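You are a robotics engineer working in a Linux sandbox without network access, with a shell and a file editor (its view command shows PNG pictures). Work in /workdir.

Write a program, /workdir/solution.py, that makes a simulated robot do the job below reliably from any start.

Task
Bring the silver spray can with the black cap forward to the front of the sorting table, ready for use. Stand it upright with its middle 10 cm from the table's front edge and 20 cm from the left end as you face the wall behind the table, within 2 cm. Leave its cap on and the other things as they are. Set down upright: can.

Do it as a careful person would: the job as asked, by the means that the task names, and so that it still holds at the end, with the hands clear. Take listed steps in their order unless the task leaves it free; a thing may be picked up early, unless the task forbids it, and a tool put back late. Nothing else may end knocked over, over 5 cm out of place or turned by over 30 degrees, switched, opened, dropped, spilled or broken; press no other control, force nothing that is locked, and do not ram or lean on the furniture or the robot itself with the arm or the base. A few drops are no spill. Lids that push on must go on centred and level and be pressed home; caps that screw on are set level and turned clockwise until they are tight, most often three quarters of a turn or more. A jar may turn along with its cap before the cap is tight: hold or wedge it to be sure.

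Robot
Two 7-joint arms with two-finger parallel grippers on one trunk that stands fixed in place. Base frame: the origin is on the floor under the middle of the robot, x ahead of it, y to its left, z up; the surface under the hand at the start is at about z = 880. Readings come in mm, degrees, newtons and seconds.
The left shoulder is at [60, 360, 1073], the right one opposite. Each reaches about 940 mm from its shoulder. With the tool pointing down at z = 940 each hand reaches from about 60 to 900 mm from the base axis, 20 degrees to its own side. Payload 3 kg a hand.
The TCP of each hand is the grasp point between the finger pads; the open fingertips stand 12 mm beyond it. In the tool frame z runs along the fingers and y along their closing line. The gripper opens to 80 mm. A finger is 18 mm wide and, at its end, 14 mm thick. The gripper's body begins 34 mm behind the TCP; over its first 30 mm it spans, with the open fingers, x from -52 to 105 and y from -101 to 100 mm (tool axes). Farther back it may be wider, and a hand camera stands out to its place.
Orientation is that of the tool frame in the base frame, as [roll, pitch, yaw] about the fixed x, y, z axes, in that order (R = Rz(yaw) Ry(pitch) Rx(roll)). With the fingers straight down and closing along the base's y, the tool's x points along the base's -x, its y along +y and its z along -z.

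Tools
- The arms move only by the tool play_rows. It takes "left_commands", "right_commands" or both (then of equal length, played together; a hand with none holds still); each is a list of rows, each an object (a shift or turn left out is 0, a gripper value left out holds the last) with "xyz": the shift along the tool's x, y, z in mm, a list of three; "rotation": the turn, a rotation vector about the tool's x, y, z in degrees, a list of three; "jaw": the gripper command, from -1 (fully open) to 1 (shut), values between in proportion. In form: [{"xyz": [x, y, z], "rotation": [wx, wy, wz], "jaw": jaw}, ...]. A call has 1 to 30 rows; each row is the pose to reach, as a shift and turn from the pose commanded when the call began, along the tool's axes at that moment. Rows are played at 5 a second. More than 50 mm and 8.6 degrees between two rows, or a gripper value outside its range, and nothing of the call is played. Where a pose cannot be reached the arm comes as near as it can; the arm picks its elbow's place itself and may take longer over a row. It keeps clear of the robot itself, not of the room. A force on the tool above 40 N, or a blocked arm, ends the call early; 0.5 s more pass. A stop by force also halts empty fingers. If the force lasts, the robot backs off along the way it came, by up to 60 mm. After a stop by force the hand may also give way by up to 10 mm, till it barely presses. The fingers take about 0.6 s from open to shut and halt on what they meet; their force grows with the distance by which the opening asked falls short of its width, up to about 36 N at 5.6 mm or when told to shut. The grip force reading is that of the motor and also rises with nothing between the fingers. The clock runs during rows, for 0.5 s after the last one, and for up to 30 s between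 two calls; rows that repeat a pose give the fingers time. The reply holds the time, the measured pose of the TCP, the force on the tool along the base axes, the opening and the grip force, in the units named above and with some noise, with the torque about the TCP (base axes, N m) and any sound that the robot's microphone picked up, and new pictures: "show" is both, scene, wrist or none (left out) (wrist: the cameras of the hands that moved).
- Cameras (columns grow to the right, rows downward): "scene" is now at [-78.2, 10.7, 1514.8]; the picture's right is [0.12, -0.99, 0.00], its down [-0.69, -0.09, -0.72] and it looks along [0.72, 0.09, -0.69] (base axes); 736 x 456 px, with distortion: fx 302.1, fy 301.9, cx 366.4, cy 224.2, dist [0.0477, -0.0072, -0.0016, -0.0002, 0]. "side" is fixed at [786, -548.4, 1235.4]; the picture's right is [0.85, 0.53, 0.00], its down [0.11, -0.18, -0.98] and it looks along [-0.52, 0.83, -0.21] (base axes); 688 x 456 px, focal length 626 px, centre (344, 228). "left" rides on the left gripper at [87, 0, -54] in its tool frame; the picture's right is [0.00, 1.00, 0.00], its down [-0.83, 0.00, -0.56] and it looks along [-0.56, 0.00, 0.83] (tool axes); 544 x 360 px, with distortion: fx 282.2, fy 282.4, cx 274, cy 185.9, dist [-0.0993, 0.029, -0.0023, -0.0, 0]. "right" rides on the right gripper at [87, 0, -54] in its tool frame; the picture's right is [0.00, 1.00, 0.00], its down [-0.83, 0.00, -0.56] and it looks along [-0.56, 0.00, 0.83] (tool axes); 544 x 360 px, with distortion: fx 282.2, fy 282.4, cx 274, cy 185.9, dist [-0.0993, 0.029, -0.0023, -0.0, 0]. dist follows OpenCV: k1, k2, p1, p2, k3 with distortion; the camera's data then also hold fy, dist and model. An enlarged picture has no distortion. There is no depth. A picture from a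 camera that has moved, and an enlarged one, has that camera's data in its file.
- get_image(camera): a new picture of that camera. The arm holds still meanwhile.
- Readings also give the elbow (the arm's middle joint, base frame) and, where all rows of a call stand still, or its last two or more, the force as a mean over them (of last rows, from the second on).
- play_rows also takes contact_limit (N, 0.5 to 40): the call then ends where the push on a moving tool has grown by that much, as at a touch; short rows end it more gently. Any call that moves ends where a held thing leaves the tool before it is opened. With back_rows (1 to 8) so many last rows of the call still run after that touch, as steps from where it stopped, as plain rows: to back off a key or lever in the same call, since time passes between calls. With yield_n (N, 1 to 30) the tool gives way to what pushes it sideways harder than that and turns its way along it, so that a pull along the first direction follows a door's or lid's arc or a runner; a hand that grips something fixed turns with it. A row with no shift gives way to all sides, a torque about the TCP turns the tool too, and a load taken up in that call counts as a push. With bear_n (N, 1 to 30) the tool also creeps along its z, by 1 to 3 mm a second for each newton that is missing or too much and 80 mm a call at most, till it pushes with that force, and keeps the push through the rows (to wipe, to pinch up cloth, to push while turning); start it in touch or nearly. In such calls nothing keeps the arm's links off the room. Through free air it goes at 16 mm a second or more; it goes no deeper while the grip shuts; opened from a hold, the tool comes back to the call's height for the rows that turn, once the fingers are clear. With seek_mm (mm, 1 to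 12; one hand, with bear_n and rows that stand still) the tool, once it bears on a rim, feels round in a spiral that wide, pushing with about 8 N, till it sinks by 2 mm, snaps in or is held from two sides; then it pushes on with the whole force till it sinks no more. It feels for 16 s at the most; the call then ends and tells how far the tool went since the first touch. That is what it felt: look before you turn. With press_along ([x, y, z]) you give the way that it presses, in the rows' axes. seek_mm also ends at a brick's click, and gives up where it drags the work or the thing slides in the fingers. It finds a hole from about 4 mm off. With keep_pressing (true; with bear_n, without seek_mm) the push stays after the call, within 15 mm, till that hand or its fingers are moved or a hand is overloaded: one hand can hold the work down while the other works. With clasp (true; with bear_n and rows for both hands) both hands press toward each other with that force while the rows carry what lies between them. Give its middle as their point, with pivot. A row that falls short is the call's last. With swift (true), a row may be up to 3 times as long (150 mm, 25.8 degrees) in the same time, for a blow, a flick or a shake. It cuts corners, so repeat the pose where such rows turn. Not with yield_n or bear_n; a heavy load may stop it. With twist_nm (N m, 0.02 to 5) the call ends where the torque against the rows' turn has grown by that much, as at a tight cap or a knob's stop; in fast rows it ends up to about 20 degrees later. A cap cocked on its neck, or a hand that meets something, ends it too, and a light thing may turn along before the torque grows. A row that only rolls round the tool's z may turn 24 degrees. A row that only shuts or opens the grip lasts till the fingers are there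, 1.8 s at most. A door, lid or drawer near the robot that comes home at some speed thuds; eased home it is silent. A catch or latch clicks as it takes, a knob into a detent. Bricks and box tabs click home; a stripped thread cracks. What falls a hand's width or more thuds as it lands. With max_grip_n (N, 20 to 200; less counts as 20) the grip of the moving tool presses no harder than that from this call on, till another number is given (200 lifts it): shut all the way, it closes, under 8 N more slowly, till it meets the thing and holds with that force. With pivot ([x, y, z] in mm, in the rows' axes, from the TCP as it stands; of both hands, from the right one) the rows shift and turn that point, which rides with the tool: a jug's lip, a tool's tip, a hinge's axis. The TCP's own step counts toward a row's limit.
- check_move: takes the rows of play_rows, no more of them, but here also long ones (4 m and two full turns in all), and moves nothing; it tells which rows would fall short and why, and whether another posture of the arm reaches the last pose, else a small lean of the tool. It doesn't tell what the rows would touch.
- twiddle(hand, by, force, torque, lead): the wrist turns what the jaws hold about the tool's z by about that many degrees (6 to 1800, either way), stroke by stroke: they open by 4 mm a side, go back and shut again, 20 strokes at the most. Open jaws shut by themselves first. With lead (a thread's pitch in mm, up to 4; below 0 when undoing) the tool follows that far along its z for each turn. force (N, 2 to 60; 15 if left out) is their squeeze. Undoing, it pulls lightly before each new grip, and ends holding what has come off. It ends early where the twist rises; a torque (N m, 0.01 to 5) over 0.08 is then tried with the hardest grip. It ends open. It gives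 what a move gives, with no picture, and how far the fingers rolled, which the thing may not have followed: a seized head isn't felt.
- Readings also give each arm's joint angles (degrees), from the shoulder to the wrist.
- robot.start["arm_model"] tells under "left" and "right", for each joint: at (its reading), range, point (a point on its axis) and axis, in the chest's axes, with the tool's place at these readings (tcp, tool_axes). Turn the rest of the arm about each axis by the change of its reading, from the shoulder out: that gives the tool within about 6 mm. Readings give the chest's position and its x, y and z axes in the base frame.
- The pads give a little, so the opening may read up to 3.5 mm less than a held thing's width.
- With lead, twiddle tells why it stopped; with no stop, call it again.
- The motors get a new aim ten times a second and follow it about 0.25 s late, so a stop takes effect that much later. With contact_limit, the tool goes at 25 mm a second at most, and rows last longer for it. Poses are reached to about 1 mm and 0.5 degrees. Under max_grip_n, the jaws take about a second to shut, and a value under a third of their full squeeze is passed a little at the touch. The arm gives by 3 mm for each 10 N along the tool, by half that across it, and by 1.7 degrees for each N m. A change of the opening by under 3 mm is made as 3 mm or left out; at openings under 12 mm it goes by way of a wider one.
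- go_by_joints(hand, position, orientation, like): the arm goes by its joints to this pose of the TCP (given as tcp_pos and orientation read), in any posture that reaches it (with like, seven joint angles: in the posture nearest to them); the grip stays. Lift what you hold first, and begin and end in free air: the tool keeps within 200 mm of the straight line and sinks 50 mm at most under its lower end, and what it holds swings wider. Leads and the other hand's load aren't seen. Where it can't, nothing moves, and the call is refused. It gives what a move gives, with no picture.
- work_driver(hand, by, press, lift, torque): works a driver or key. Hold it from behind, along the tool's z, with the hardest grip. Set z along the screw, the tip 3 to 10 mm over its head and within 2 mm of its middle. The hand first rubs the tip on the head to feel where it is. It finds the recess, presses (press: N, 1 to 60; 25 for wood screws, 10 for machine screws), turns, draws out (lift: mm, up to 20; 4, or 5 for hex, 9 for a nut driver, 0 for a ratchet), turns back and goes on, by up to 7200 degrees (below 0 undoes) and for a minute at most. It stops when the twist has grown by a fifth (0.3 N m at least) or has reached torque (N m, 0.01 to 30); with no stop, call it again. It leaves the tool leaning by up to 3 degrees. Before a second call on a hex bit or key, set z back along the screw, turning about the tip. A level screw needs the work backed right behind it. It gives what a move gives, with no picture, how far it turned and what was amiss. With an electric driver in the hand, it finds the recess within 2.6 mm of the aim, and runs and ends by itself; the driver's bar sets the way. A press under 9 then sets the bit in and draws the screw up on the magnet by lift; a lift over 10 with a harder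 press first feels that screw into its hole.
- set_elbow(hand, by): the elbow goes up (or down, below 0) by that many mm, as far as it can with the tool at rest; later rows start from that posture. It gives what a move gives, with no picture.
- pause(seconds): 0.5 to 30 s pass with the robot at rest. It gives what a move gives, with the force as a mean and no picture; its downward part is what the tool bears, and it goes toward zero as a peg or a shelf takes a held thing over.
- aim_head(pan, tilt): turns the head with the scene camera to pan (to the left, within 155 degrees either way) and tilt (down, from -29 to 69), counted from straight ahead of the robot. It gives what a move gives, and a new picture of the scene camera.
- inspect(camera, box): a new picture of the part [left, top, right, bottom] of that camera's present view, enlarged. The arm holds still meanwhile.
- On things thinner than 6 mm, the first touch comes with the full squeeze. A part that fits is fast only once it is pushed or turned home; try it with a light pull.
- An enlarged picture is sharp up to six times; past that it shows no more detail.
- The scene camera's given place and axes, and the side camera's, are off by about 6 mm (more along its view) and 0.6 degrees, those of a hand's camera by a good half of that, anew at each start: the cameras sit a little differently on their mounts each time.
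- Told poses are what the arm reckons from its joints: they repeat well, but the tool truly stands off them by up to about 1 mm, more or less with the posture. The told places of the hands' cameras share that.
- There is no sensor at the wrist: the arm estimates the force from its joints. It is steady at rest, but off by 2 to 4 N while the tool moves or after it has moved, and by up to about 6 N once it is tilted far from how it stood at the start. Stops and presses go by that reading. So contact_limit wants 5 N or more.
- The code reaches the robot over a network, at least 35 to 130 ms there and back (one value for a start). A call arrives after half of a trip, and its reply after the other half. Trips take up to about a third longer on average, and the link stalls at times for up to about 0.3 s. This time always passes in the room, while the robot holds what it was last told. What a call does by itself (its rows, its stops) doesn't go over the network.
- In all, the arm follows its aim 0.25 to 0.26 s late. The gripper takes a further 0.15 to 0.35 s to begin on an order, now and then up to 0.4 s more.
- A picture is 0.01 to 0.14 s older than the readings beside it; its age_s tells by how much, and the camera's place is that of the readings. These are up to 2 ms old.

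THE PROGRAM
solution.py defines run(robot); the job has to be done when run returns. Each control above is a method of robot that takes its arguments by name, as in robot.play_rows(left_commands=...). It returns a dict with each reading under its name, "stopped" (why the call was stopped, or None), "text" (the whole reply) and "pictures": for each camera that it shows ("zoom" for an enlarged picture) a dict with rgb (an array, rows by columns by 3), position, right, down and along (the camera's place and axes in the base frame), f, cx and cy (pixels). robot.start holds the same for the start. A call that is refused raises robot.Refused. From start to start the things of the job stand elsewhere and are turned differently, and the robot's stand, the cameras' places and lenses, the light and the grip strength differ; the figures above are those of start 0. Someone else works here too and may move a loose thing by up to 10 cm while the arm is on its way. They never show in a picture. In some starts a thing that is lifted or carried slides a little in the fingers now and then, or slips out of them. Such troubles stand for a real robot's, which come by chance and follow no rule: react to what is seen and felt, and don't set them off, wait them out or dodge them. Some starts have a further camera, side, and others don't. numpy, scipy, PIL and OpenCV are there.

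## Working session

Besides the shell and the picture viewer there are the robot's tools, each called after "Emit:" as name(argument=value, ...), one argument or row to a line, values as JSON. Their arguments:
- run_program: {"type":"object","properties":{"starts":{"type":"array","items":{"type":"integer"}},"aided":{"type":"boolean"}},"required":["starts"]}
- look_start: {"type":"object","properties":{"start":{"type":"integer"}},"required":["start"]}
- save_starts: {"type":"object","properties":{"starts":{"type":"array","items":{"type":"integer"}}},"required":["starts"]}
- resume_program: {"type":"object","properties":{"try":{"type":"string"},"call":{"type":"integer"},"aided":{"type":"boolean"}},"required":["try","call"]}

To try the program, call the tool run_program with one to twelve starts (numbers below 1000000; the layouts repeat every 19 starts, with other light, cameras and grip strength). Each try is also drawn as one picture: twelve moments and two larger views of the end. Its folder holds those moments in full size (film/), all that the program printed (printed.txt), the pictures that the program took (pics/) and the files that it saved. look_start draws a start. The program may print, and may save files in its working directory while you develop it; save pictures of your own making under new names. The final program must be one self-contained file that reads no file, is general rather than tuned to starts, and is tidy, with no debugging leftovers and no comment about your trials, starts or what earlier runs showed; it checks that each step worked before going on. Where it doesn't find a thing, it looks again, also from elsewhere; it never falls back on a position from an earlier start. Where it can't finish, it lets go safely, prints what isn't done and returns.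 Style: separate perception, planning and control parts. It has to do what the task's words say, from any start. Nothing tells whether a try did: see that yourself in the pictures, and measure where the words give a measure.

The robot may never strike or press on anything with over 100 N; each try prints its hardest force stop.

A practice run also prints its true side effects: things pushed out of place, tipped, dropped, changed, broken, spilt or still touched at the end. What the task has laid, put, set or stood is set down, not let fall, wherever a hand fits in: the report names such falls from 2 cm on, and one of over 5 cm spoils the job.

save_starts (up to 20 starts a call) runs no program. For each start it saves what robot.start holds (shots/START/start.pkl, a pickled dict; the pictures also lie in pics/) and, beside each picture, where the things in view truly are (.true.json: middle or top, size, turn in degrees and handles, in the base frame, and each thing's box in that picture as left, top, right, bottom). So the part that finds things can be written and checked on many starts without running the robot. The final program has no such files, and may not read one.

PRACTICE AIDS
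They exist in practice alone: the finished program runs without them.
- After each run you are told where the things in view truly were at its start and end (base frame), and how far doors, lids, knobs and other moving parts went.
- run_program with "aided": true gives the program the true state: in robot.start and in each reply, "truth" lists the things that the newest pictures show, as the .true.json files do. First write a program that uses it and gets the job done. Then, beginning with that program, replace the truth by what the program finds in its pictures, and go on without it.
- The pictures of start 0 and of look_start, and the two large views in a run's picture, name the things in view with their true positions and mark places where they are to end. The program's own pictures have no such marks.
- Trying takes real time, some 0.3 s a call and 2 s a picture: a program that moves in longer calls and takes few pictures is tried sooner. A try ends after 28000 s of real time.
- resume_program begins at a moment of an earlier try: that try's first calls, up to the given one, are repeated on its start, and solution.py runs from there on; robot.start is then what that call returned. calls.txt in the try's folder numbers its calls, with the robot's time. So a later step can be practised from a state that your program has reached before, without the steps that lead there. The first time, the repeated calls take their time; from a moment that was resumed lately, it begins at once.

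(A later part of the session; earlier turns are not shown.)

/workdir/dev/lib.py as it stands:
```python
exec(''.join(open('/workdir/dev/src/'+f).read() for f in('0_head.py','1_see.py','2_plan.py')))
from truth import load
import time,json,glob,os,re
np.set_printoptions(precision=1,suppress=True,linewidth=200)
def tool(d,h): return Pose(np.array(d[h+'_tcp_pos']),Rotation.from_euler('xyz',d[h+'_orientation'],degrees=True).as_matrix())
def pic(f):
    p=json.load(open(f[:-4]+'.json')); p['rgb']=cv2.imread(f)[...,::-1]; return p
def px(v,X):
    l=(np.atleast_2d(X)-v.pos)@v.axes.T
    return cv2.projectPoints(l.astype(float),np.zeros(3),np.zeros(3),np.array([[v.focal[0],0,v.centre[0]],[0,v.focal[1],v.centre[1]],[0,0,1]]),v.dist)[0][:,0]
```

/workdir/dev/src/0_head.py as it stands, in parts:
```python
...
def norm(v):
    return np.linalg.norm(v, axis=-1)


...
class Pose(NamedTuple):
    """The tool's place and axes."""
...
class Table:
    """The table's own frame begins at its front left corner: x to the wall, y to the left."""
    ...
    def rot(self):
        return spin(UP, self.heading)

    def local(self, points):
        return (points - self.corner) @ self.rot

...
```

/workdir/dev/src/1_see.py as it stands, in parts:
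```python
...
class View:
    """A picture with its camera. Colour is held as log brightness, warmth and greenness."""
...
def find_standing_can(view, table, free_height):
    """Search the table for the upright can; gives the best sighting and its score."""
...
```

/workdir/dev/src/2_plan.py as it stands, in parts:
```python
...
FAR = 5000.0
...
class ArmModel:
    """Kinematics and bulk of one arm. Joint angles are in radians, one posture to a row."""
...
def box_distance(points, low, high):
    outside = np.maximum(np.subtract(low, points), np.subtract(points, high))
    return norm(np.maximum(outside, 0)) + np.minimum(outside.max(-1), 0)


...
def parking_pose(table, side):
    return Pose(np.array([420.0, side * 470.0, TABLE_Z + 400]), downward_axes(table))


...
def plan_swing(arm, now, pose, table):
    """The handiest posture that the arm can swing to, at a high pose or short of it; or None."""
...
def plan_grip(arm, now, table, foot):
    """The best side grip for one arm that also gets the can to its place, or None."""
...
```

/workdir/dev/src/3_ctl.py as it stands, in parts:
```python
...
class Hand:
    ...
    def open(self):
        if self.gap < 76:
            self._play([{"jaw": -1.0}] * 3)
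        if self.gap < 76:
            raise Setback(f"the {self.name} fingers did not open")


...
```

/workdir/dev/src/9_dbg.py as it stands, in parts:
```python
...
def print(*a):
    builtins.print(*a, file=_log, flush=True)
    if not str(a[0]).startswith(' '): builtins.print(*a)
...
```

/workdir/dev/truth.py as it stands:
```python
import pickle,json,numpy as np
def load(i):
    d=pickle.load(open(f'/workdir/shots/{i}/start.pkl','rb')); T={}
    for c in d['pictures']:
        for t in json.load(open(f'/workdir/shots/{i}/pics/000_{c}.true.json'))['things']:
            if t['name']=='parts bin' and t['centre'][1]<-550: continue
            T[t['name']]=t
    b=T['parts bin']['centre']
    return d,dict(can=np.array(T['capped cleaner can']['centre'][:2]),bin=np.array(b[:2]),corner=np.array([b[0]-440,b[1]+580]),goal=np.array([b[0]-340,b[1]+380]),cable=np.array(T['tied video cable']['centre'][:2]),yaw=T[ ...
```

```bash
cd /workdir/runs; grep -nE "clr (1|2)[0-9] |s 0\.5|Setback|plan_grip" 010_start101/log.txt | cut -c1-190; sed -n 26,50p 010_start101/log.txt | cut -c1-190
```

```text
9:  plan_grip None
10:  plan_grip ('right', 34, -9, array([   1.,   33.,   42.,   90., -129.,   60.,  -62.]))
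25:      27.3 r R [904.2 -18.6 990.7] [  11.   66.   29.   55. -141.   52.  -57.] [3.1, -1.8, -0.5] 80.0 clr 29   
27:      28.6 r R [924.8 -21.3 990.8] [  13.   73.   30.   42. -140.   47.  -62.] [2.4, -2.6, -1.4] 80.0 clr 26   
29:      30.9 r R [924.8 -21.6 990.6] [  13.   73.   30.   42. -140.   47.  -62.] [2.4, -2.4, -0.2] 63.2 clr 25   
31:      33.9 r R [ 925.1  -23.1 1016.8] [  12.   70.   30.   44. -138.   46.  -63.] [4.6, -2.2, 0.4] 63.0 clr 28   
32:  fit_held_can ('[931.  -22.8 962.6] tilt 3.4 s 0.52 err [ 6.  -0.8 -1.4] truetilt 1', array([-136.6,   -4. ,    5.3]), 63.0)
33:Setback: the can has slid in the fingers.
40:  plan_grip None
41:  plan_grip ('right', 33, -4, array([   4.,   27.,   33.,   94., -130.,   51.,  -55.]))
51:      54.9 r R [878.  -18.3 989.4] [  11.   57.   24.   68. -144.   50.  -48.] [2.2, -0.4, 0.2] 80.0 clr 20   
53:      56.3 r R [902.3 -19.8 991.6] [  12.   63.   24.   58. -143.   46.  -51.] [3.5, -1.2, 0.4] 80.0 clr 12   
55:      57.4 r R [923.  -20.8 990.4] [  14.   70.   24.   45. -141.   41.  -57.] [4.0, -2.5, 0.3] 80.0 clr 13   
57:      59.7 r R [923.1 -21.  990.1] [  14.   70.   24.   45. -141.   41.  -56.] [3.2, -2.6, 0.0] 62.6 clr 13   
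59:      62.0 r R [ 922.2  -21.  1016.7] [  13.   67.   24.   47. -140.   41.  -57.] [3.0, -0.9, -2.9] 62.6 clr 13   
61:      63.9 r R [ 884.6  -19.7 1017.4] [  10.   56.   26.   66. -142.   49.  -51.] [3.8, -2.5, -2.8] 62.6 clr 23   
75:Setback: the can has slid in the fingers.
82:  plan_grip ('left', 69, 1, array([  22.,   -7.,   28.,  133., -114.,   57.,  -45.]))
83:  plan_grip ('right', 71, 1, array([   9.,  -13.,   36.,  136., -117.,   50.,  -41.]))
109:Setback: the can has slid in the fingers.
116:  plan_grip ('left', 69, 1, array([ 13., -26.,  46., 145., -97.,  53., -46.]))
117:  plan_grip ('right', 71, 6, array([  26.,  -30.,   29.,  151., -110.,   48.,  -42.]))
137:Setback: the can has slid in the fingers.
144:  plan_grip ('left', 69, 1, array([ 12., -27.,  47., 145., -97.,  53., -46.]))
145:  plan_grip ('right', 71, 6, array([  26.,  -29.,   29.,  151., -110.,   48.,  -42.]))
  fit_standing_can [927.2 -22.1 963.2] tilt 0.0 s 0.70 err [ 0.2 -1.1  1.2] truetilt 0
      28.6 r R [924.8 -21.3 990.8] [  13.   73.   30.   42. -140.   47.  -62.] [2.4, -2.6, -1.4] 80.0 clr 26   
  fit_standing_can [927.6 -22.3 962.4] tilt 0.0 s 0.70 err [ 0.6 -1.3  0.4] truetilt 0
      30.9 r R [924.8 -21.6 990.6] [  13.   73.   30.   42. -140.   47.  -62.] [2.4, -2.4, -0.2] 63.2 clr 25   
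  fit_held_can ('[927.8 -22.8 963.2] tilt 0.7 s 0.72 err [ 0.8 -1.8  0.2] truetilt 0', array([-109.9,    1.5,    3.8]), 63.2)
      33.9 r R [ 925.1  -23.1 1016.8] [  12.   70.   30.   44. -138.   46.  -63.] [4.6, -2.2, 0.4] 63.0 clr 28   
  fit_held_can ('[931.  -22.8 962.6] tilt 3.4 s 0.52 err [ 6.  -0.8 -1.4] truetilt 1', array([-136.6,   -4. ,    5.3]), 63.0)
Setback: the can has slid in the fingers.
      35.9 r R [ 924.7  -15.1 1023.5] [  14.   71.   29.   42. -138.   46.  -67.] [4.3, -2.4, -3.6] 63.0 clr 30   
      37.7 r R [ 924.9  -15.  1016.6] [  14.   72.   29.   41. -138.   46.  -66.] [5.1, -1.9, -2.1] 63.0 clr 30 stopped in row 5 (right hand): the force on the tool changed by as much as was
      39.2 r R [ 924.9  -15.  1016.6] [  14.   72.   29.   41. -138.   46.  -67.] [3.6, -2.0, -2.2] 80.0 clr 31   
      41.5 r R [ 835.3   -0.8 1015.5] [  11.   51.   28.   79. -138.   61.  -54.] [3.7, -1.8, 0.3] 80.0 clr 72   
      43.2 r R [ 836.3   -2.5 1174.7] [   8.   40.   31.   76. -127.   53.  -67.] [2.1, -2.3, -0.1] 80.0 clr 119   
  find_standing_can [926.6 -22.3 960.8] tilt 0.0 s 0.71 err [ 1.6 -2.3 -1.2] truetilt 0
  plan_grip None
  plan_grip ('right', 33, -4, array([   4.,   27.,   33.,   94., -130.,   51.,  -55.]))
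      46.3 l J [ 419.6  469.5 1280.2] [  4. -32. -15. 118.  -8.  93.  -8.] [-0.6, 0.3, 0.2] 80.0 clr 216  off 0 
      47.6 r J [ 774.5  -11.5 1173.2] [   5.   27.   32.   94. -129.   51.  -55.] [4.2, -2.6, 0.5] 80.0 clr 128  off 1 
  fit_standing_can [927.1 -22.6 962.1] tilt 0.0 s 0.75 err [ 2.1 -2.6  0.1] truetilt 0
      50.4 r R [774.2 -11.  989.2] [  11.   41.   26.   97. -142.   62.  -40.] [3.5, -1.5, -0.2] 80.0 clr 51   
  fit_standing_can [925.5 -21.7 963.4] tilt 0.0 s 0.70 err [ 0.5 -1.7  1.4] truetilt 0
      52.0 r R [812.1 -14.  991.7] [  10.   46.   26.   88. -143.   59.  -43.] [4.6, -2.0, -0.8] 80.0 clr 53   
  fit_standing_can [926.2 -21.5 963. ] tilt 0.0 s 0.70 err [ 1.2 -1.5  1. ] truetilt 0
      53.5 r R [849.  -15.5 990. ] [  11.   52.   25.   78. -143.   54.  -46.] [4.1, -2.2, 0.9] 80.0 clr 38   
  fit_standing_can [926.  -21.5 962.9] tilt 0.0 s 0.70 err [ 1.  -1.5  0.9] truetilt 0
```

Emit:
run_program(
  starts=[2001,2002,2003,2004,2005,2006,2007,2008,2009,2010,2011,2012],
  aided=true,
)

```text
start 2001: the program ran to its end; ended at 73 s after 68 calls; force stops 0; side effects: none; picture: runs/011_start2001/film.png
truly, at the start (base frame, mm): capped cleaner can middle [927.0, -21.0, 962.0], turned -168.0 degrees; sorting table top [660.0, -500.0, 880.0], turned 180.0 degrees; parts bin middle [780.0, -380.0, 950.0], turned -90.0 degrees; tied video cable middle [470.0, -130.0, 889.0], turned -100.0 degrees; can cap middle [927.0, -21.0, 1063.0], turned -168.0 degrees; laptop battery middle [460.0, -500.0, 890.0], turned -75.0 degrees
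truly, at the end (base frame, mm): capped cleaner can middle [441.0, -2.0, 962.0], turned -167.0 degrees; laptop battery middle [460.0, -500.0, 890.0], turned -75.0 degrees
Done: the can stands 2 mm from its place, with its cap on.
END [439.9  -1.4 880. ] (array([441.,  -2., 962.]), 0)

start 2002: the program ran to its end; ended at 59 s after 50 calls; force stops 0; side effects: none; picture: runs/011_start2002/film.png
truly, at the start (base frame, mm): capped cleaner can middle [490.0, 38.0, 962.0], turned 135.0 degrees; sorting table top [610.0, -550.0, 880.0], turned 180.0 degrees; can cap middle [490.0, 38.0, 1063.0], turned 135.0 degrees; tied video cable middle [420.0, -240.0, 889.0], turned -100.0 degrees; parts bin middle [730.0, -430.0, 950.0], turned -90.0 degrees; laptop battery middle [410.0, -550.0, 890.0], turned -75.0 degrees
truly, at the end (base frame, mm): capped cleaner can middle [390.0, -52.0, 962.0], turned 135.0 degrees; laptop battery middle [410.0, -550.0, 890.0], turned -75.0 degrees
Done: the can stands 5 mm from its place, with its cap on.
END [388.3 -51.7 880. ] (array([390., -52., 962.]), 0)

start 2003: the program ran to its end; ended at 125 s after 104 calls; force stops 0; side effects: none; picture: runs/011_start2003/film.png
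truly, at the start (base frame, mm): capped cleaner can middle [484.0, -156.0, 962.0], turned -70.0 degrees; sorting table top [610.0, -500.0, 880.0], turned -180.0 degrees; can cap middle [484.0, -156.0, 1063.0], turned -70.0 degrees; tied video cable middle [420.0, -290.0, 889.0], turned -100.0 degrees; laptop battery middle [410.0, -500.0, 890.0], turned -75.0 degrees; parts bin middle [730.0, -380.0, 950.0], turned -90.0 degrees
truly, at the end (base frame, mm): capped cleaner can middle [390.0, 0.0, 962.0], turned -53.0 degrees; sorting table top [610.0, -500.0, 880.0], turned -180.0 degrees; laptop battery middle [410.0, -500.0, 890.0], turned -75.0 degrees; tied video cable middle [420.0, -290.0, 889.0], turned -100.0 degrees
Setback: the can has slid in the fingers.
Setback: the can has slid in the fingers.
Done: the can stands 5 mm from its place, with its cap on.
END [388.4   0.7 880. ] (array([390.,   0., 962.]), 0)

start 2004: the program ran to its end; ended at 70 s after 60 calls; force stops 0; side effects: none; picture: runs/011_start2004/film.png
truly, at the start (base frame, mm): capped cleaner can middle [787.0, 104.0, 962.0], turned 132.0 degrees; sorting table top [660.0, -450.0, 880.0], turned 180.0 degrees; parts bin middle [780.0, -330.0, 950.0], turned -90.0 degrees; can cap middle [787.0, 104.0, 1063.0], turned 132.0 degrees; tied video cable middle [412.0, -170.0, 889.0], turned -100.0 degrees; laptop battery middle [460.0, -450.0, 890.0], turned -75.0 degrees
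truly, at the end (base frame, mm): capped cleaner can middle [438.0, 50.0, 962.0], turned 132.0 degrees; laptop battery middle [460.0, -450.0, 890.0], turned -75.0 degrees
Done: the can stands 3 mm from its place, with its cap on.
END [437.6  48.8 880. ] (array([438.,  50., 962.]), 0)

start 2005: the program ran to its end; ended at 66 s after 58 calls; force stops 0; side effects: none; picture: runs/011_start2005/film.png
truly, at the start (base frame, mm): capped cleaner can middle [712.0, 7.0, 962.0], turned -22.0 degrees; sorting table top [610.0, -500.0, 880.0], turned -180.0 degrees; can cap middle [712.0, 7.0, 1063.0], turned -22.0 degrees; tied video cable middle [420.0, -143.0, 889.0], turned -100.0 degrees; parts bin middle [730.0, -380.0, 950.0], turned -90.0 degrees; laptop battery middle [410.0, -500.0, 890.0], turned -75.0 degrees
truly, at the end (base frame, mm): capped cleaner can middle [387.0, -2.0, 962.0], turned -22.0 degrees; sorting table top [610.0, -500.0, 880.0], turned -180.0 degrees; laptop battery middle [410.0, -500.0, 890.0], turned -75.0 degrees
Done: the can stands 2 mm from its place, with its cap on.
END [388.3  -2.3 880. ] (array([387.,  -2., 962.]), 0)

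start 2006: the program ran to its end; ended at 122 s after 107 calls; force stops 0; side effects: none; picture: runs/011_start2006/film.png
truly, at the start (base frame, mm): capped cleaner can middle [703.0, -58.0, 962.0], turned 23.0 degrees; can cap middle [703.0, -58.0, 1063.0], turned 23.0 degrees; tied video cable middle [420.0, -107.0, 889.0], turned -100.0 degrees; parts bin middle [730.0, -330.0, 950.0], turned -90.0 degrees; laptop battery middle [410.0, -450.0, 890.0], turned -75.0 degrees
truly, at the end (base frame, mm): capped cleaner can middle [389.0, 48.0, 962.0], turned -28.0 degrees; laptop battery middle [410.0, -450.0, 890.0], turned -75.0 degrees
Setback: the can has slid in the fingers.
Setback: the can has slid in the fingers.
Done: the can stands 2 mm from its place, with its cap on.
END [388.4  47.3 880. ] (array([389.,  48., 962.]), 0)

start 2007: the program ran to its end; ended at 59 s after 52 calls; force stops 0; side effects: none; picture: runs/011_start2007/film.png
truly, at the start (base frame, mm): capped cleaner can middle [622.0, 46.0, 962.0], turned 4.0 degrees; can cap middle [622.0, 46.0, 1063.0], turned 4.0 degrees; tied video cable middle [420.0, -120.0, 889.0], turned -100.0 degrees; parts bin middle [730.0, -380.0, 950.0], turned -90.0 degrees; laptop battery middle [410.0, -500.0, 890.0], turned -75.0 degrees
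truly, at the end (base frame, mm): capped cleaner can middle [392.0, -1.0, 962.0], turned 4.0 degrees; laptop battery middle [410.0, -500.0, 890.0], turned -75.0 degrees
Done: the can stands 1 mm from its place, with its cap on.
END [391.6  -1.  880. ] (array([392.,  -1., 962.]), 0)

start 2008: the program ran to its end; ended at 63 s after 59 calls; force stops 0; side effects: none; picture: runs/011_start2008/film.png
truly, at the start (base frame, mm): capped cleaner can middle [706.0, -165.0, 962.0], turned 139.0 degrees; can cap middle [706.0, -165.0, 1063.0], turned 139.0 degrees; tied video cable middle [420.0, -304.0, 889.0], turned -100.0 degrees; parts bin middle [730.0, -380.0, 950.0], turned -90.0 degrees; laptop battery middle [410.0, -500.0, 890.0], turned -75.0 degrees; parts bin middle [730.0, -710.0, 950.0], turned -90.0 degrees
truly, at the end (base frame, mm): capped cleaner can middle [388.0, 0.0, 962.0], turned 109.0 degrees; laptop battery middle [410.0, -500.0, 890.0], turned -75.0 degrees; tied video cable middle [420.0, -304.0, 889.0], turned -100.0 degrees
Done: the can stands 5 mm from its place, with its cap on.
END [387.4   0.1 880. ] (array([388.,   0., 962.]), 0)

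start 2009: the program ran to its end; ended at 56 s after 48 calls; force stops 0; side effects: none; picture: runs/011_start2009/film.png
truly, at the start (base frame, mm): capped cleaner can middle [463.0, 117.0, 962.0], turned -115.0 degrees; sorting table top [560.0, -500.0, 880.0], turned 180.0 degrees; can cap middle [463.0, 117.0, 1063.0], turned -115.0 degrees; parts bin middle [680.0, -380.0, 950.0], turned -90.0 degrees; tied video cable middle [315.0, -220.0, 889.0], turned -100.0 degrees
truly, at the end (base frame, mm): capped cleaner can middle [336.0, -3.0, 962.0], turned -130.0 degrees; laptop battery middle [360.0, -500.0, 890.0], turned -75.0 degrees
Done: the can stands 3 mm from its place, with its cap on.
END [337.3  -2.3 880. ] (array([336.,  -3., 962.]), 0)

start 2010: the program ran to its end; ended at 52 s after 44 calls; force stops 0; side effects: none; picture: runs/011_start2010/film.png
truly, at the start (base frame, mm): capped cleaner can middle [451.0, 17.0, 962.0], turned -173.0 degrees; sorting table top [610.0, -500.0, 880.0], turned 180.0 degrees; parts bin middle [730.0, -380.0, 950.0], turned -90.0 degrees; can cap middle [451.0, 17.0, 1063.0], turned -173.0 degrees; tied video cable middle [350.0, -220.0, 889.0], turned -100.0 degrees; laptop battery middle [410.0, -500.0, 890.0], turned -75.0 degrees
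truly, at the end (base frame, mm): capped cleaner can middle [386.0, -2.0, 962.0], turned -173.0 degrees; sorting table top [610.0, -500.0, 880.0], turned 180.0 degrees; laptop battery middle [410.0, -500.0, 890.0], turned -75.0 degrees
Done: the can stands 4 mm from its place, with its cap on.
END [385.3  -1.8 880. ] (array([386.,  -2., 962.]), 0)

start 2011: the program ran to its end; ended at 75 s after 67 calls; force stops 0; side effects: none; picture: runs/011_start2011/film.png
truly, at the start (base frame, mm): capped cleaner can middle [876.0, -48.0, 962.0], turned -77.0 degrees; sorting table top [610.0, -500.0, 880.0], turned 180.0 degrees; parts bin middle [730.0, -380.0, 950.0], turned -90.0 degrees; tied video cable middle [420.0, -302.0, 889.0], turned -100.0 degrees; can cap middle [876.0, -48.0, 1063.0], turned -77.0 degrees; laptop battery middle [410.0, -500.0, 890.0], turned -75.0 degrees
truly, at the end (base frame, mm): capped cleaner can middle [389.0, -5.0, 962.0], turned -77.0 degrees; sorting table top [610.0, -500.0, 880.0], turned 180.0 degrees; laptop battery middle [410.0, -500.0, 890.0], turned -75.0 degrees; tied video cable middle [420.0, -302.0, 889.0], turned -100.0 degrees
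Done: the can stands 4 mm from its place, with its cap on.
END [387.9  -1.8 880. ] (array([389.,  -5., 962.]), 0)

start 2012: the program ran to its end; ended at 96 s after 80 calls; force stops 0; side effects: none; picture: runs/011_start2012/film.png
truly, at the start (base frame, mm): capped cleaner can middle [591.0, -211.0, 962.0], turned -146.0 degrees; can cap middle [591.0, -211.0, 1063.0], turned -146.0 degrees; tied video cable middle [392.0, -270.0, 889.0], turned -100.0 degrees; laptop battery middle [460.0, -550.0, 890.0], turned -75.0 degrees; parts bin middle [780.0, -430.0, 950.0], turned -90.0 degrees
truly, at the end (base frame, mm): capped cleaner can middle [440.0, -51.0, 962.0], turned -144.0 degrees; laptop battery middle [460.0, -550.0, 890.0], turned -75.0 degrees; tied video cable middle [392.0, -270.0, 889.0], turned -100.0 degrees
Setback: the can has slid in the fingers.
Setback: the can has slid in the fingers.
Done: the can stands 4 mm from its place, with its cap on.
END [437.  -50.7 880. ] (array([440., -51., 962.]), 0)
```

```bash
cd /workdir/dev; python3 summ.py 011; cd ../runs; for d in 008* 009* 010* 011*; do grep -B2 "Setback: the can has slid" $d/log.txt | grep -v "^--\|Setback" | paste - - | sed -E 's/^ +([0-9.]+) .* ([0-9.]+) clr.*tilt ([0-9.]+) s ([0-9.]+) err (\[[^]]*\]) truetilt ([0-9]+).*array\((.*)\), .*/\1 gap \2 tilt \3 true \6 s \4 err \5 foot \7/' | sed "s/^/$d /"; done
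```

```text
  2001 L6  corner[-2. -2.] 0.60 d637 b277 -435 moved[0. 0.] minS 0.65 clr 34 off 6 tilt 2 slides 0 END[ 1. -2.] 
  2002 L7  corner[-5. -3.] 0.90 d633 b275 -437 moved[0. 0.] minS 0.68 clr 50 off 4 tilt 1 slides 0 END[ 0. -2.] 
  2003 L8  corner[-3. -0.] 0.47 d634 b277 -433 moved[0. 1.] minS 0.70 falseS 0.29 clr 39 off 18 tilt 4 slides 2 END[0. 0.] 
  2004 L9  corner[-5. -2.] 0.66 d633 b277 -435 moved[ 0. -1.] minS 0.70 clr 50 off 7 tilt 1 slides 0 END[-2.  0.] 
  2005 L10 corner[-4. -4.] 0.78 d635 b277 -437 moved[0. 0.] minS 0.72 clr 52 off 6 tilt 1 slides 0 END[-3. -2.] 
  2006 L11 corner[-2. -3.] 0.25 d638 b279 -431 moved[ 0. -1.] minS 0.71 clr 51 off 11 tilt 1 slides 2 END[-1. -2.] 
  2007 L12 corner[-1. -2.] 0.86 d639 b277 -437 moved[0. 0.] minS 0.74 clr 51 off 2 tilt 1 slides 0 END[ 2. -1.] 
  2008 L13 corner[-4. -1.] 0.48 d636 b277 -433 moved[0. 0.] minS 0.67 clr 42 off 5 tilt 1 slides 0 END[-2.  0.] 
  2009 L14 corner[-4. -3.] 0.47 d638 b279 -433 moved[0. 0.] minS 0.68 clr 44 off 5 tilt 1 slides 0 END[-4. -3.] 
  2010 L15 corner[-7. -3.] 0.77 d633 b277 -435 moved[0. 0.] minS 0.73 falseS 0.34 clr 51 off 2 tilt 0 slides 0 END[-4. -2.] 
  2011 L16 corner[-3. -2.] 0.21 d636 b279 -433 moved[0. 0.] minS 0.68 clr 35 off 3 tilt 1 slides 0 END[-1. -5.] 
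  2012 L17 corner[-4. -1.] 0.19 d635 b279 -433 moved[0. 0.] minS 0.71 clr 39 off 7 tilt 2 slides 2 END[ 0. -1.] 
008_start6 35.8 gap 63.2 tilt 0.4 true 1 s 0.77 err [-0.4  0.5  0.1] foot [-122. ,   -1.2,    1.1]
009_start43 35.8 gap 63.6 tilt 4.1 true 4 s 0.77 err [ 0.9 -0.2  1.1] foot [-135.8,   -6.9,   21. ]
009_start43 65.8 gap 63.0 tilt 0.6 true 0 s 0.69 err [-0.9  0.5  0.7] foot [-132.5,    0.6,    0. ]
009_start43 96.3 gap 65.1 tilt 1.0 true 1 s 0.68 err [-1.6  0.5  0.8] foot [-137.3,   -0.8,   -0.5]
009_start47 32.7 gap 63.0 tilt 1.3 true 0 s 0.70 err [-1.7  1.1  0.5] foot [-136.6,   -1.2,   -3.3]
009_start47 60.1 gap 63.2 tilt 1.3 true 2 s 0.82 err [-0.3  0.6  0.5] foot [-137.4,   -1.3,    2. ]
009_start47 92.9 gap 62.6 tilt 0.7 true 0 s 0.77 err [ 1.6  0.9 -0.1] foot [-137.5,   -1. ,   14.9]
009_start47 124.8 gap 63.6 tilt 0.5 true 0 s 0.83 err [-0.6  0.6 -0. ] foot [-136.5,   -1.1,   -1.9]
009_start50 40.6 gap 63.6 tilt 0.3 true 1 s 0.80 err [ 0.1 -0.3 -0.2] foot [-138.5,   -0.5,    7.2]
010_start101 33.9 gap 63.0 tilt 3.4 true 1 s 0.52 err [ 6.  -0.8 -1.4] foot [-136.6,   -4. ,    5.3]
010_start101 75.2 gap 62.3 tilt 3.8 true 0 s 0.74 err [-6.8  1.5  0.9] foot [-136.5,   -3.3,    3.2]
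010_start101 109.2 gap 62.6 tilt 1.1 true 0 s 0.83 err [-0.9 -1.9 -0.1] foot [-137.2,    1. ,    3.8]
010_start101 137.9 gap 62.8 tilt 0.2 true 0 s 0.81 err [ 1.3 -1.6  0.2] foot [-126.9,    0.8,    1.6]
010_start404 32.5 gap 63.2 tilt 0.9 true 1 s 0.81 err [1.7 0.2 1. ] foot [-122.8,   -0.2,    3.1]
010_start404 62.0 gap 63.2 tilt 0.8 true 0 s 0.83 err [1.7 0.3 0.9] foot [-132.1,   -0.6,    4. ]
010_start404 90.3 gap 63.2 tilt 1.1 true 2 s 0.83 err [0.8 1.  0. ] foot [-130.8,    1.3,    1.3]
010_start56 31.0 gap 63.0 tilt 0.4 true 0 s 0.83 err [0.  1.5 1.1] foot [-129.3,   -1.6,    0.7]
011_start2003 34.7 gap 63.3 tilt 2.0 true 2 s 0.76 err [2.4 1.  0.9] foot [-129.6,   -3.2,    3.9]
011_start2003 74.7 gap 64.0 tilt 4.3 true 4 s 0.82 err [0.8 0.1 0.5] foot [-134.8,   10.4,    8.7]
011_start2006 32.8 gap 63.3 tilt 1.1 true 1 s 0.81 err [-0.8 -0.2  1.6] foot [-136.6,   -3.3,    8.6]
011_start2006 62.5 gap 62.9 tilt 0.4 true 1 s 0.76 err [ 0.6 -0.8  0.9] foot [-123.7,   -0.5,    3.6]
011_start2012 46.3 gap 62.7 tilt 1.8 true 2 s 0.79 err [-2.  -0.2 -0.5] foot [-136. ,    3.1,    8.8]
011_start2012 82.1 gap 63.4 tilt 0.4 true 0 s 0.74 err [-1.4 -0.9 -0.8] foot [-120.6,   -0.8,    0.8]
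```

```bash
cd /workdir/dev; nproc; cat t6.py; cat > t12.py <<'E'
from lib import *
from multiprocessing import Pool
def job(a):
    i,dx,dy=a
    d,g=load(i); T=Table(np.append(g['corner'],880.),0.,636,277,-433)
    foot=np.append(g['can']+(dx,dy),880.); l=T.local(foot)
    if l[0]>640-40 or l[0]<40 or l[1]>-40 or box_distance(l,(280,-FAR,-FAR),(FAR,-438,200))<42: return None
    out=[]
    for h in('left','right'):
        arm=ArmModel(d,h); now=plan_swing(arm,arm.home,parking_pose(T,arm.side),T)
        p=plan_grip(arm,now,T,foot); out.append(p and round(p.merit))
    return i,l[:2].round(),foot[:2].round(),out
if __name__=='__main__':
    A=[(i,r*np.cos(a),r*np.sin(a)) for i in range(19) for r in(60,100) for a in np.radians(np.arange(0,360,45))]
    with Pool(os.cpu_count()) as P: R=[r for r in P.map(job,A) if r]
    bad=[r for r in R if r[3]==[None,None]]
    print(len(R),len(bad))
    for r in bad: print(r)
    print('weak',[r for r in R if r[3]!=[None,None] and max(x or -99 for x in r[3])<35])
E
OMP_NUM_THREADS=1 OPENBLAS_NUM_THREADS=1 timeout 570 python3 t12.py
```

```text
2
exec(open('src/0_head.py').read()+open('src/2_plan.py').read())
from truth import load
import time
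np.set_printoptions(precision=0,suppress=True,linewidth=200)
for i in range(19):
    d,t=load(i); tb=Table(np.array([*t['corner'],880.]),0.,640,280,-435)
    for h in('left','right'):
        a=ArmModel(d,h); t0=time.time()
        home=Pose(tb.point(250,-220,400) if h=='left' else np.array([420,-480,1280.]),downward_axes(tb))
        now,o=rehearse(a,a.home[None],[a.tool,home],tb,12)
        p=plan_grip(a,now[0],tb,np.array([*t['can'],880.]))
        if p is None: print(i,h,None); continue
        az=lambda R:round(np.degrees(np.arctan2(R[1,2],R[0,2])))
        g=grip_pose(np.array([*t['can'],880.]),p.grip_rot)
        j,o=rehearse(a,p.hover_joints[None],approach_poses(g),tb,30); o2,rr=plan_releases(a,j,g.pick(None),tb,tb.goal); o=o.plus(o2)
        print(i,h,round(p.merit),az(p.grip_rot),az(rr[0]),np.degrees(p.hover_joints),o.clearance,o.play,o.agility*1000,round(time.time()-t0,1))
255 2
(6, array([ 587., -321.]), array([ 927., -121.]), [None, None])
(16, array([ 586., -348.]), array([ 876., -148.]), [None, None])
weak []
```

```bash
cd /workdir/dev; cat > t13.py <<'E'
from lib import *
def toolof(p):
    ax=np.array([p['right'],p['down'],p['along']]); a=np.radians(34); L=np.array([[0,1,0],[-np.cos(a),0,-np.sin(a)],[-np.sin(a),0,np.cos(a)]])
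    R=ax.T@L; return Pose(np.array(p['position'])-R@(87,0,-54),R)
if __name__=='__main__':
  E=[]
  for d in sorted(glob.glob('/workdir/runs/0[01][0189]_start*')):
    if not os.path.exists(d+'/log.txt'): continue
    L=open(d+'/log.txt').read(); n=int(d.split('start')[-1]); g=load(n%19)[1]
    m=[eval(x) for x in re.findall(r'array\((\[.*?\])\), np.float32',L)]
    tru=np.array(eval(re.findall(r'END .*array\((\[.*?\])',L)[0]))
    f=sorted(glob.glob(d+'/pics/*[lr][ei][fg]*.png'))[-1]; p=pic(f)
    v=View(p,toolof(p).rot@np.array(m['right' in f])); T=Table(np.append(g['corner'],880.),0.,636,277,-433)
    r=[find_standing_can(v,T,fh) for fh in(True,False)]
    E.append([[*(c.middle-tru)[:2],s] for c,s in r])
  E=np.array(E); np.set_printoptions(precision=2)
  for k in(0,1): print('err rms',np.sqrt((E[:,k,:2]**2).sum(1).mean()),'max',norm(E[:,k,:2]).max(),'mean',E[:,k,:2].mean(0),'score min',E[:,k,2].min(),E[:,k,2].mean())
E
python3 t13.py
```

```text
err rms 2.9334900414662037 max 5.6430730317183055 mean [ 1.9 -0.1] score min 0.6750918753058552 0.7670437635776505
err rms 1.909923736049571 max 5.0212845754263125 mean [0.83 0.08] score min 0.6667598128075446 0.7625344295308548
```

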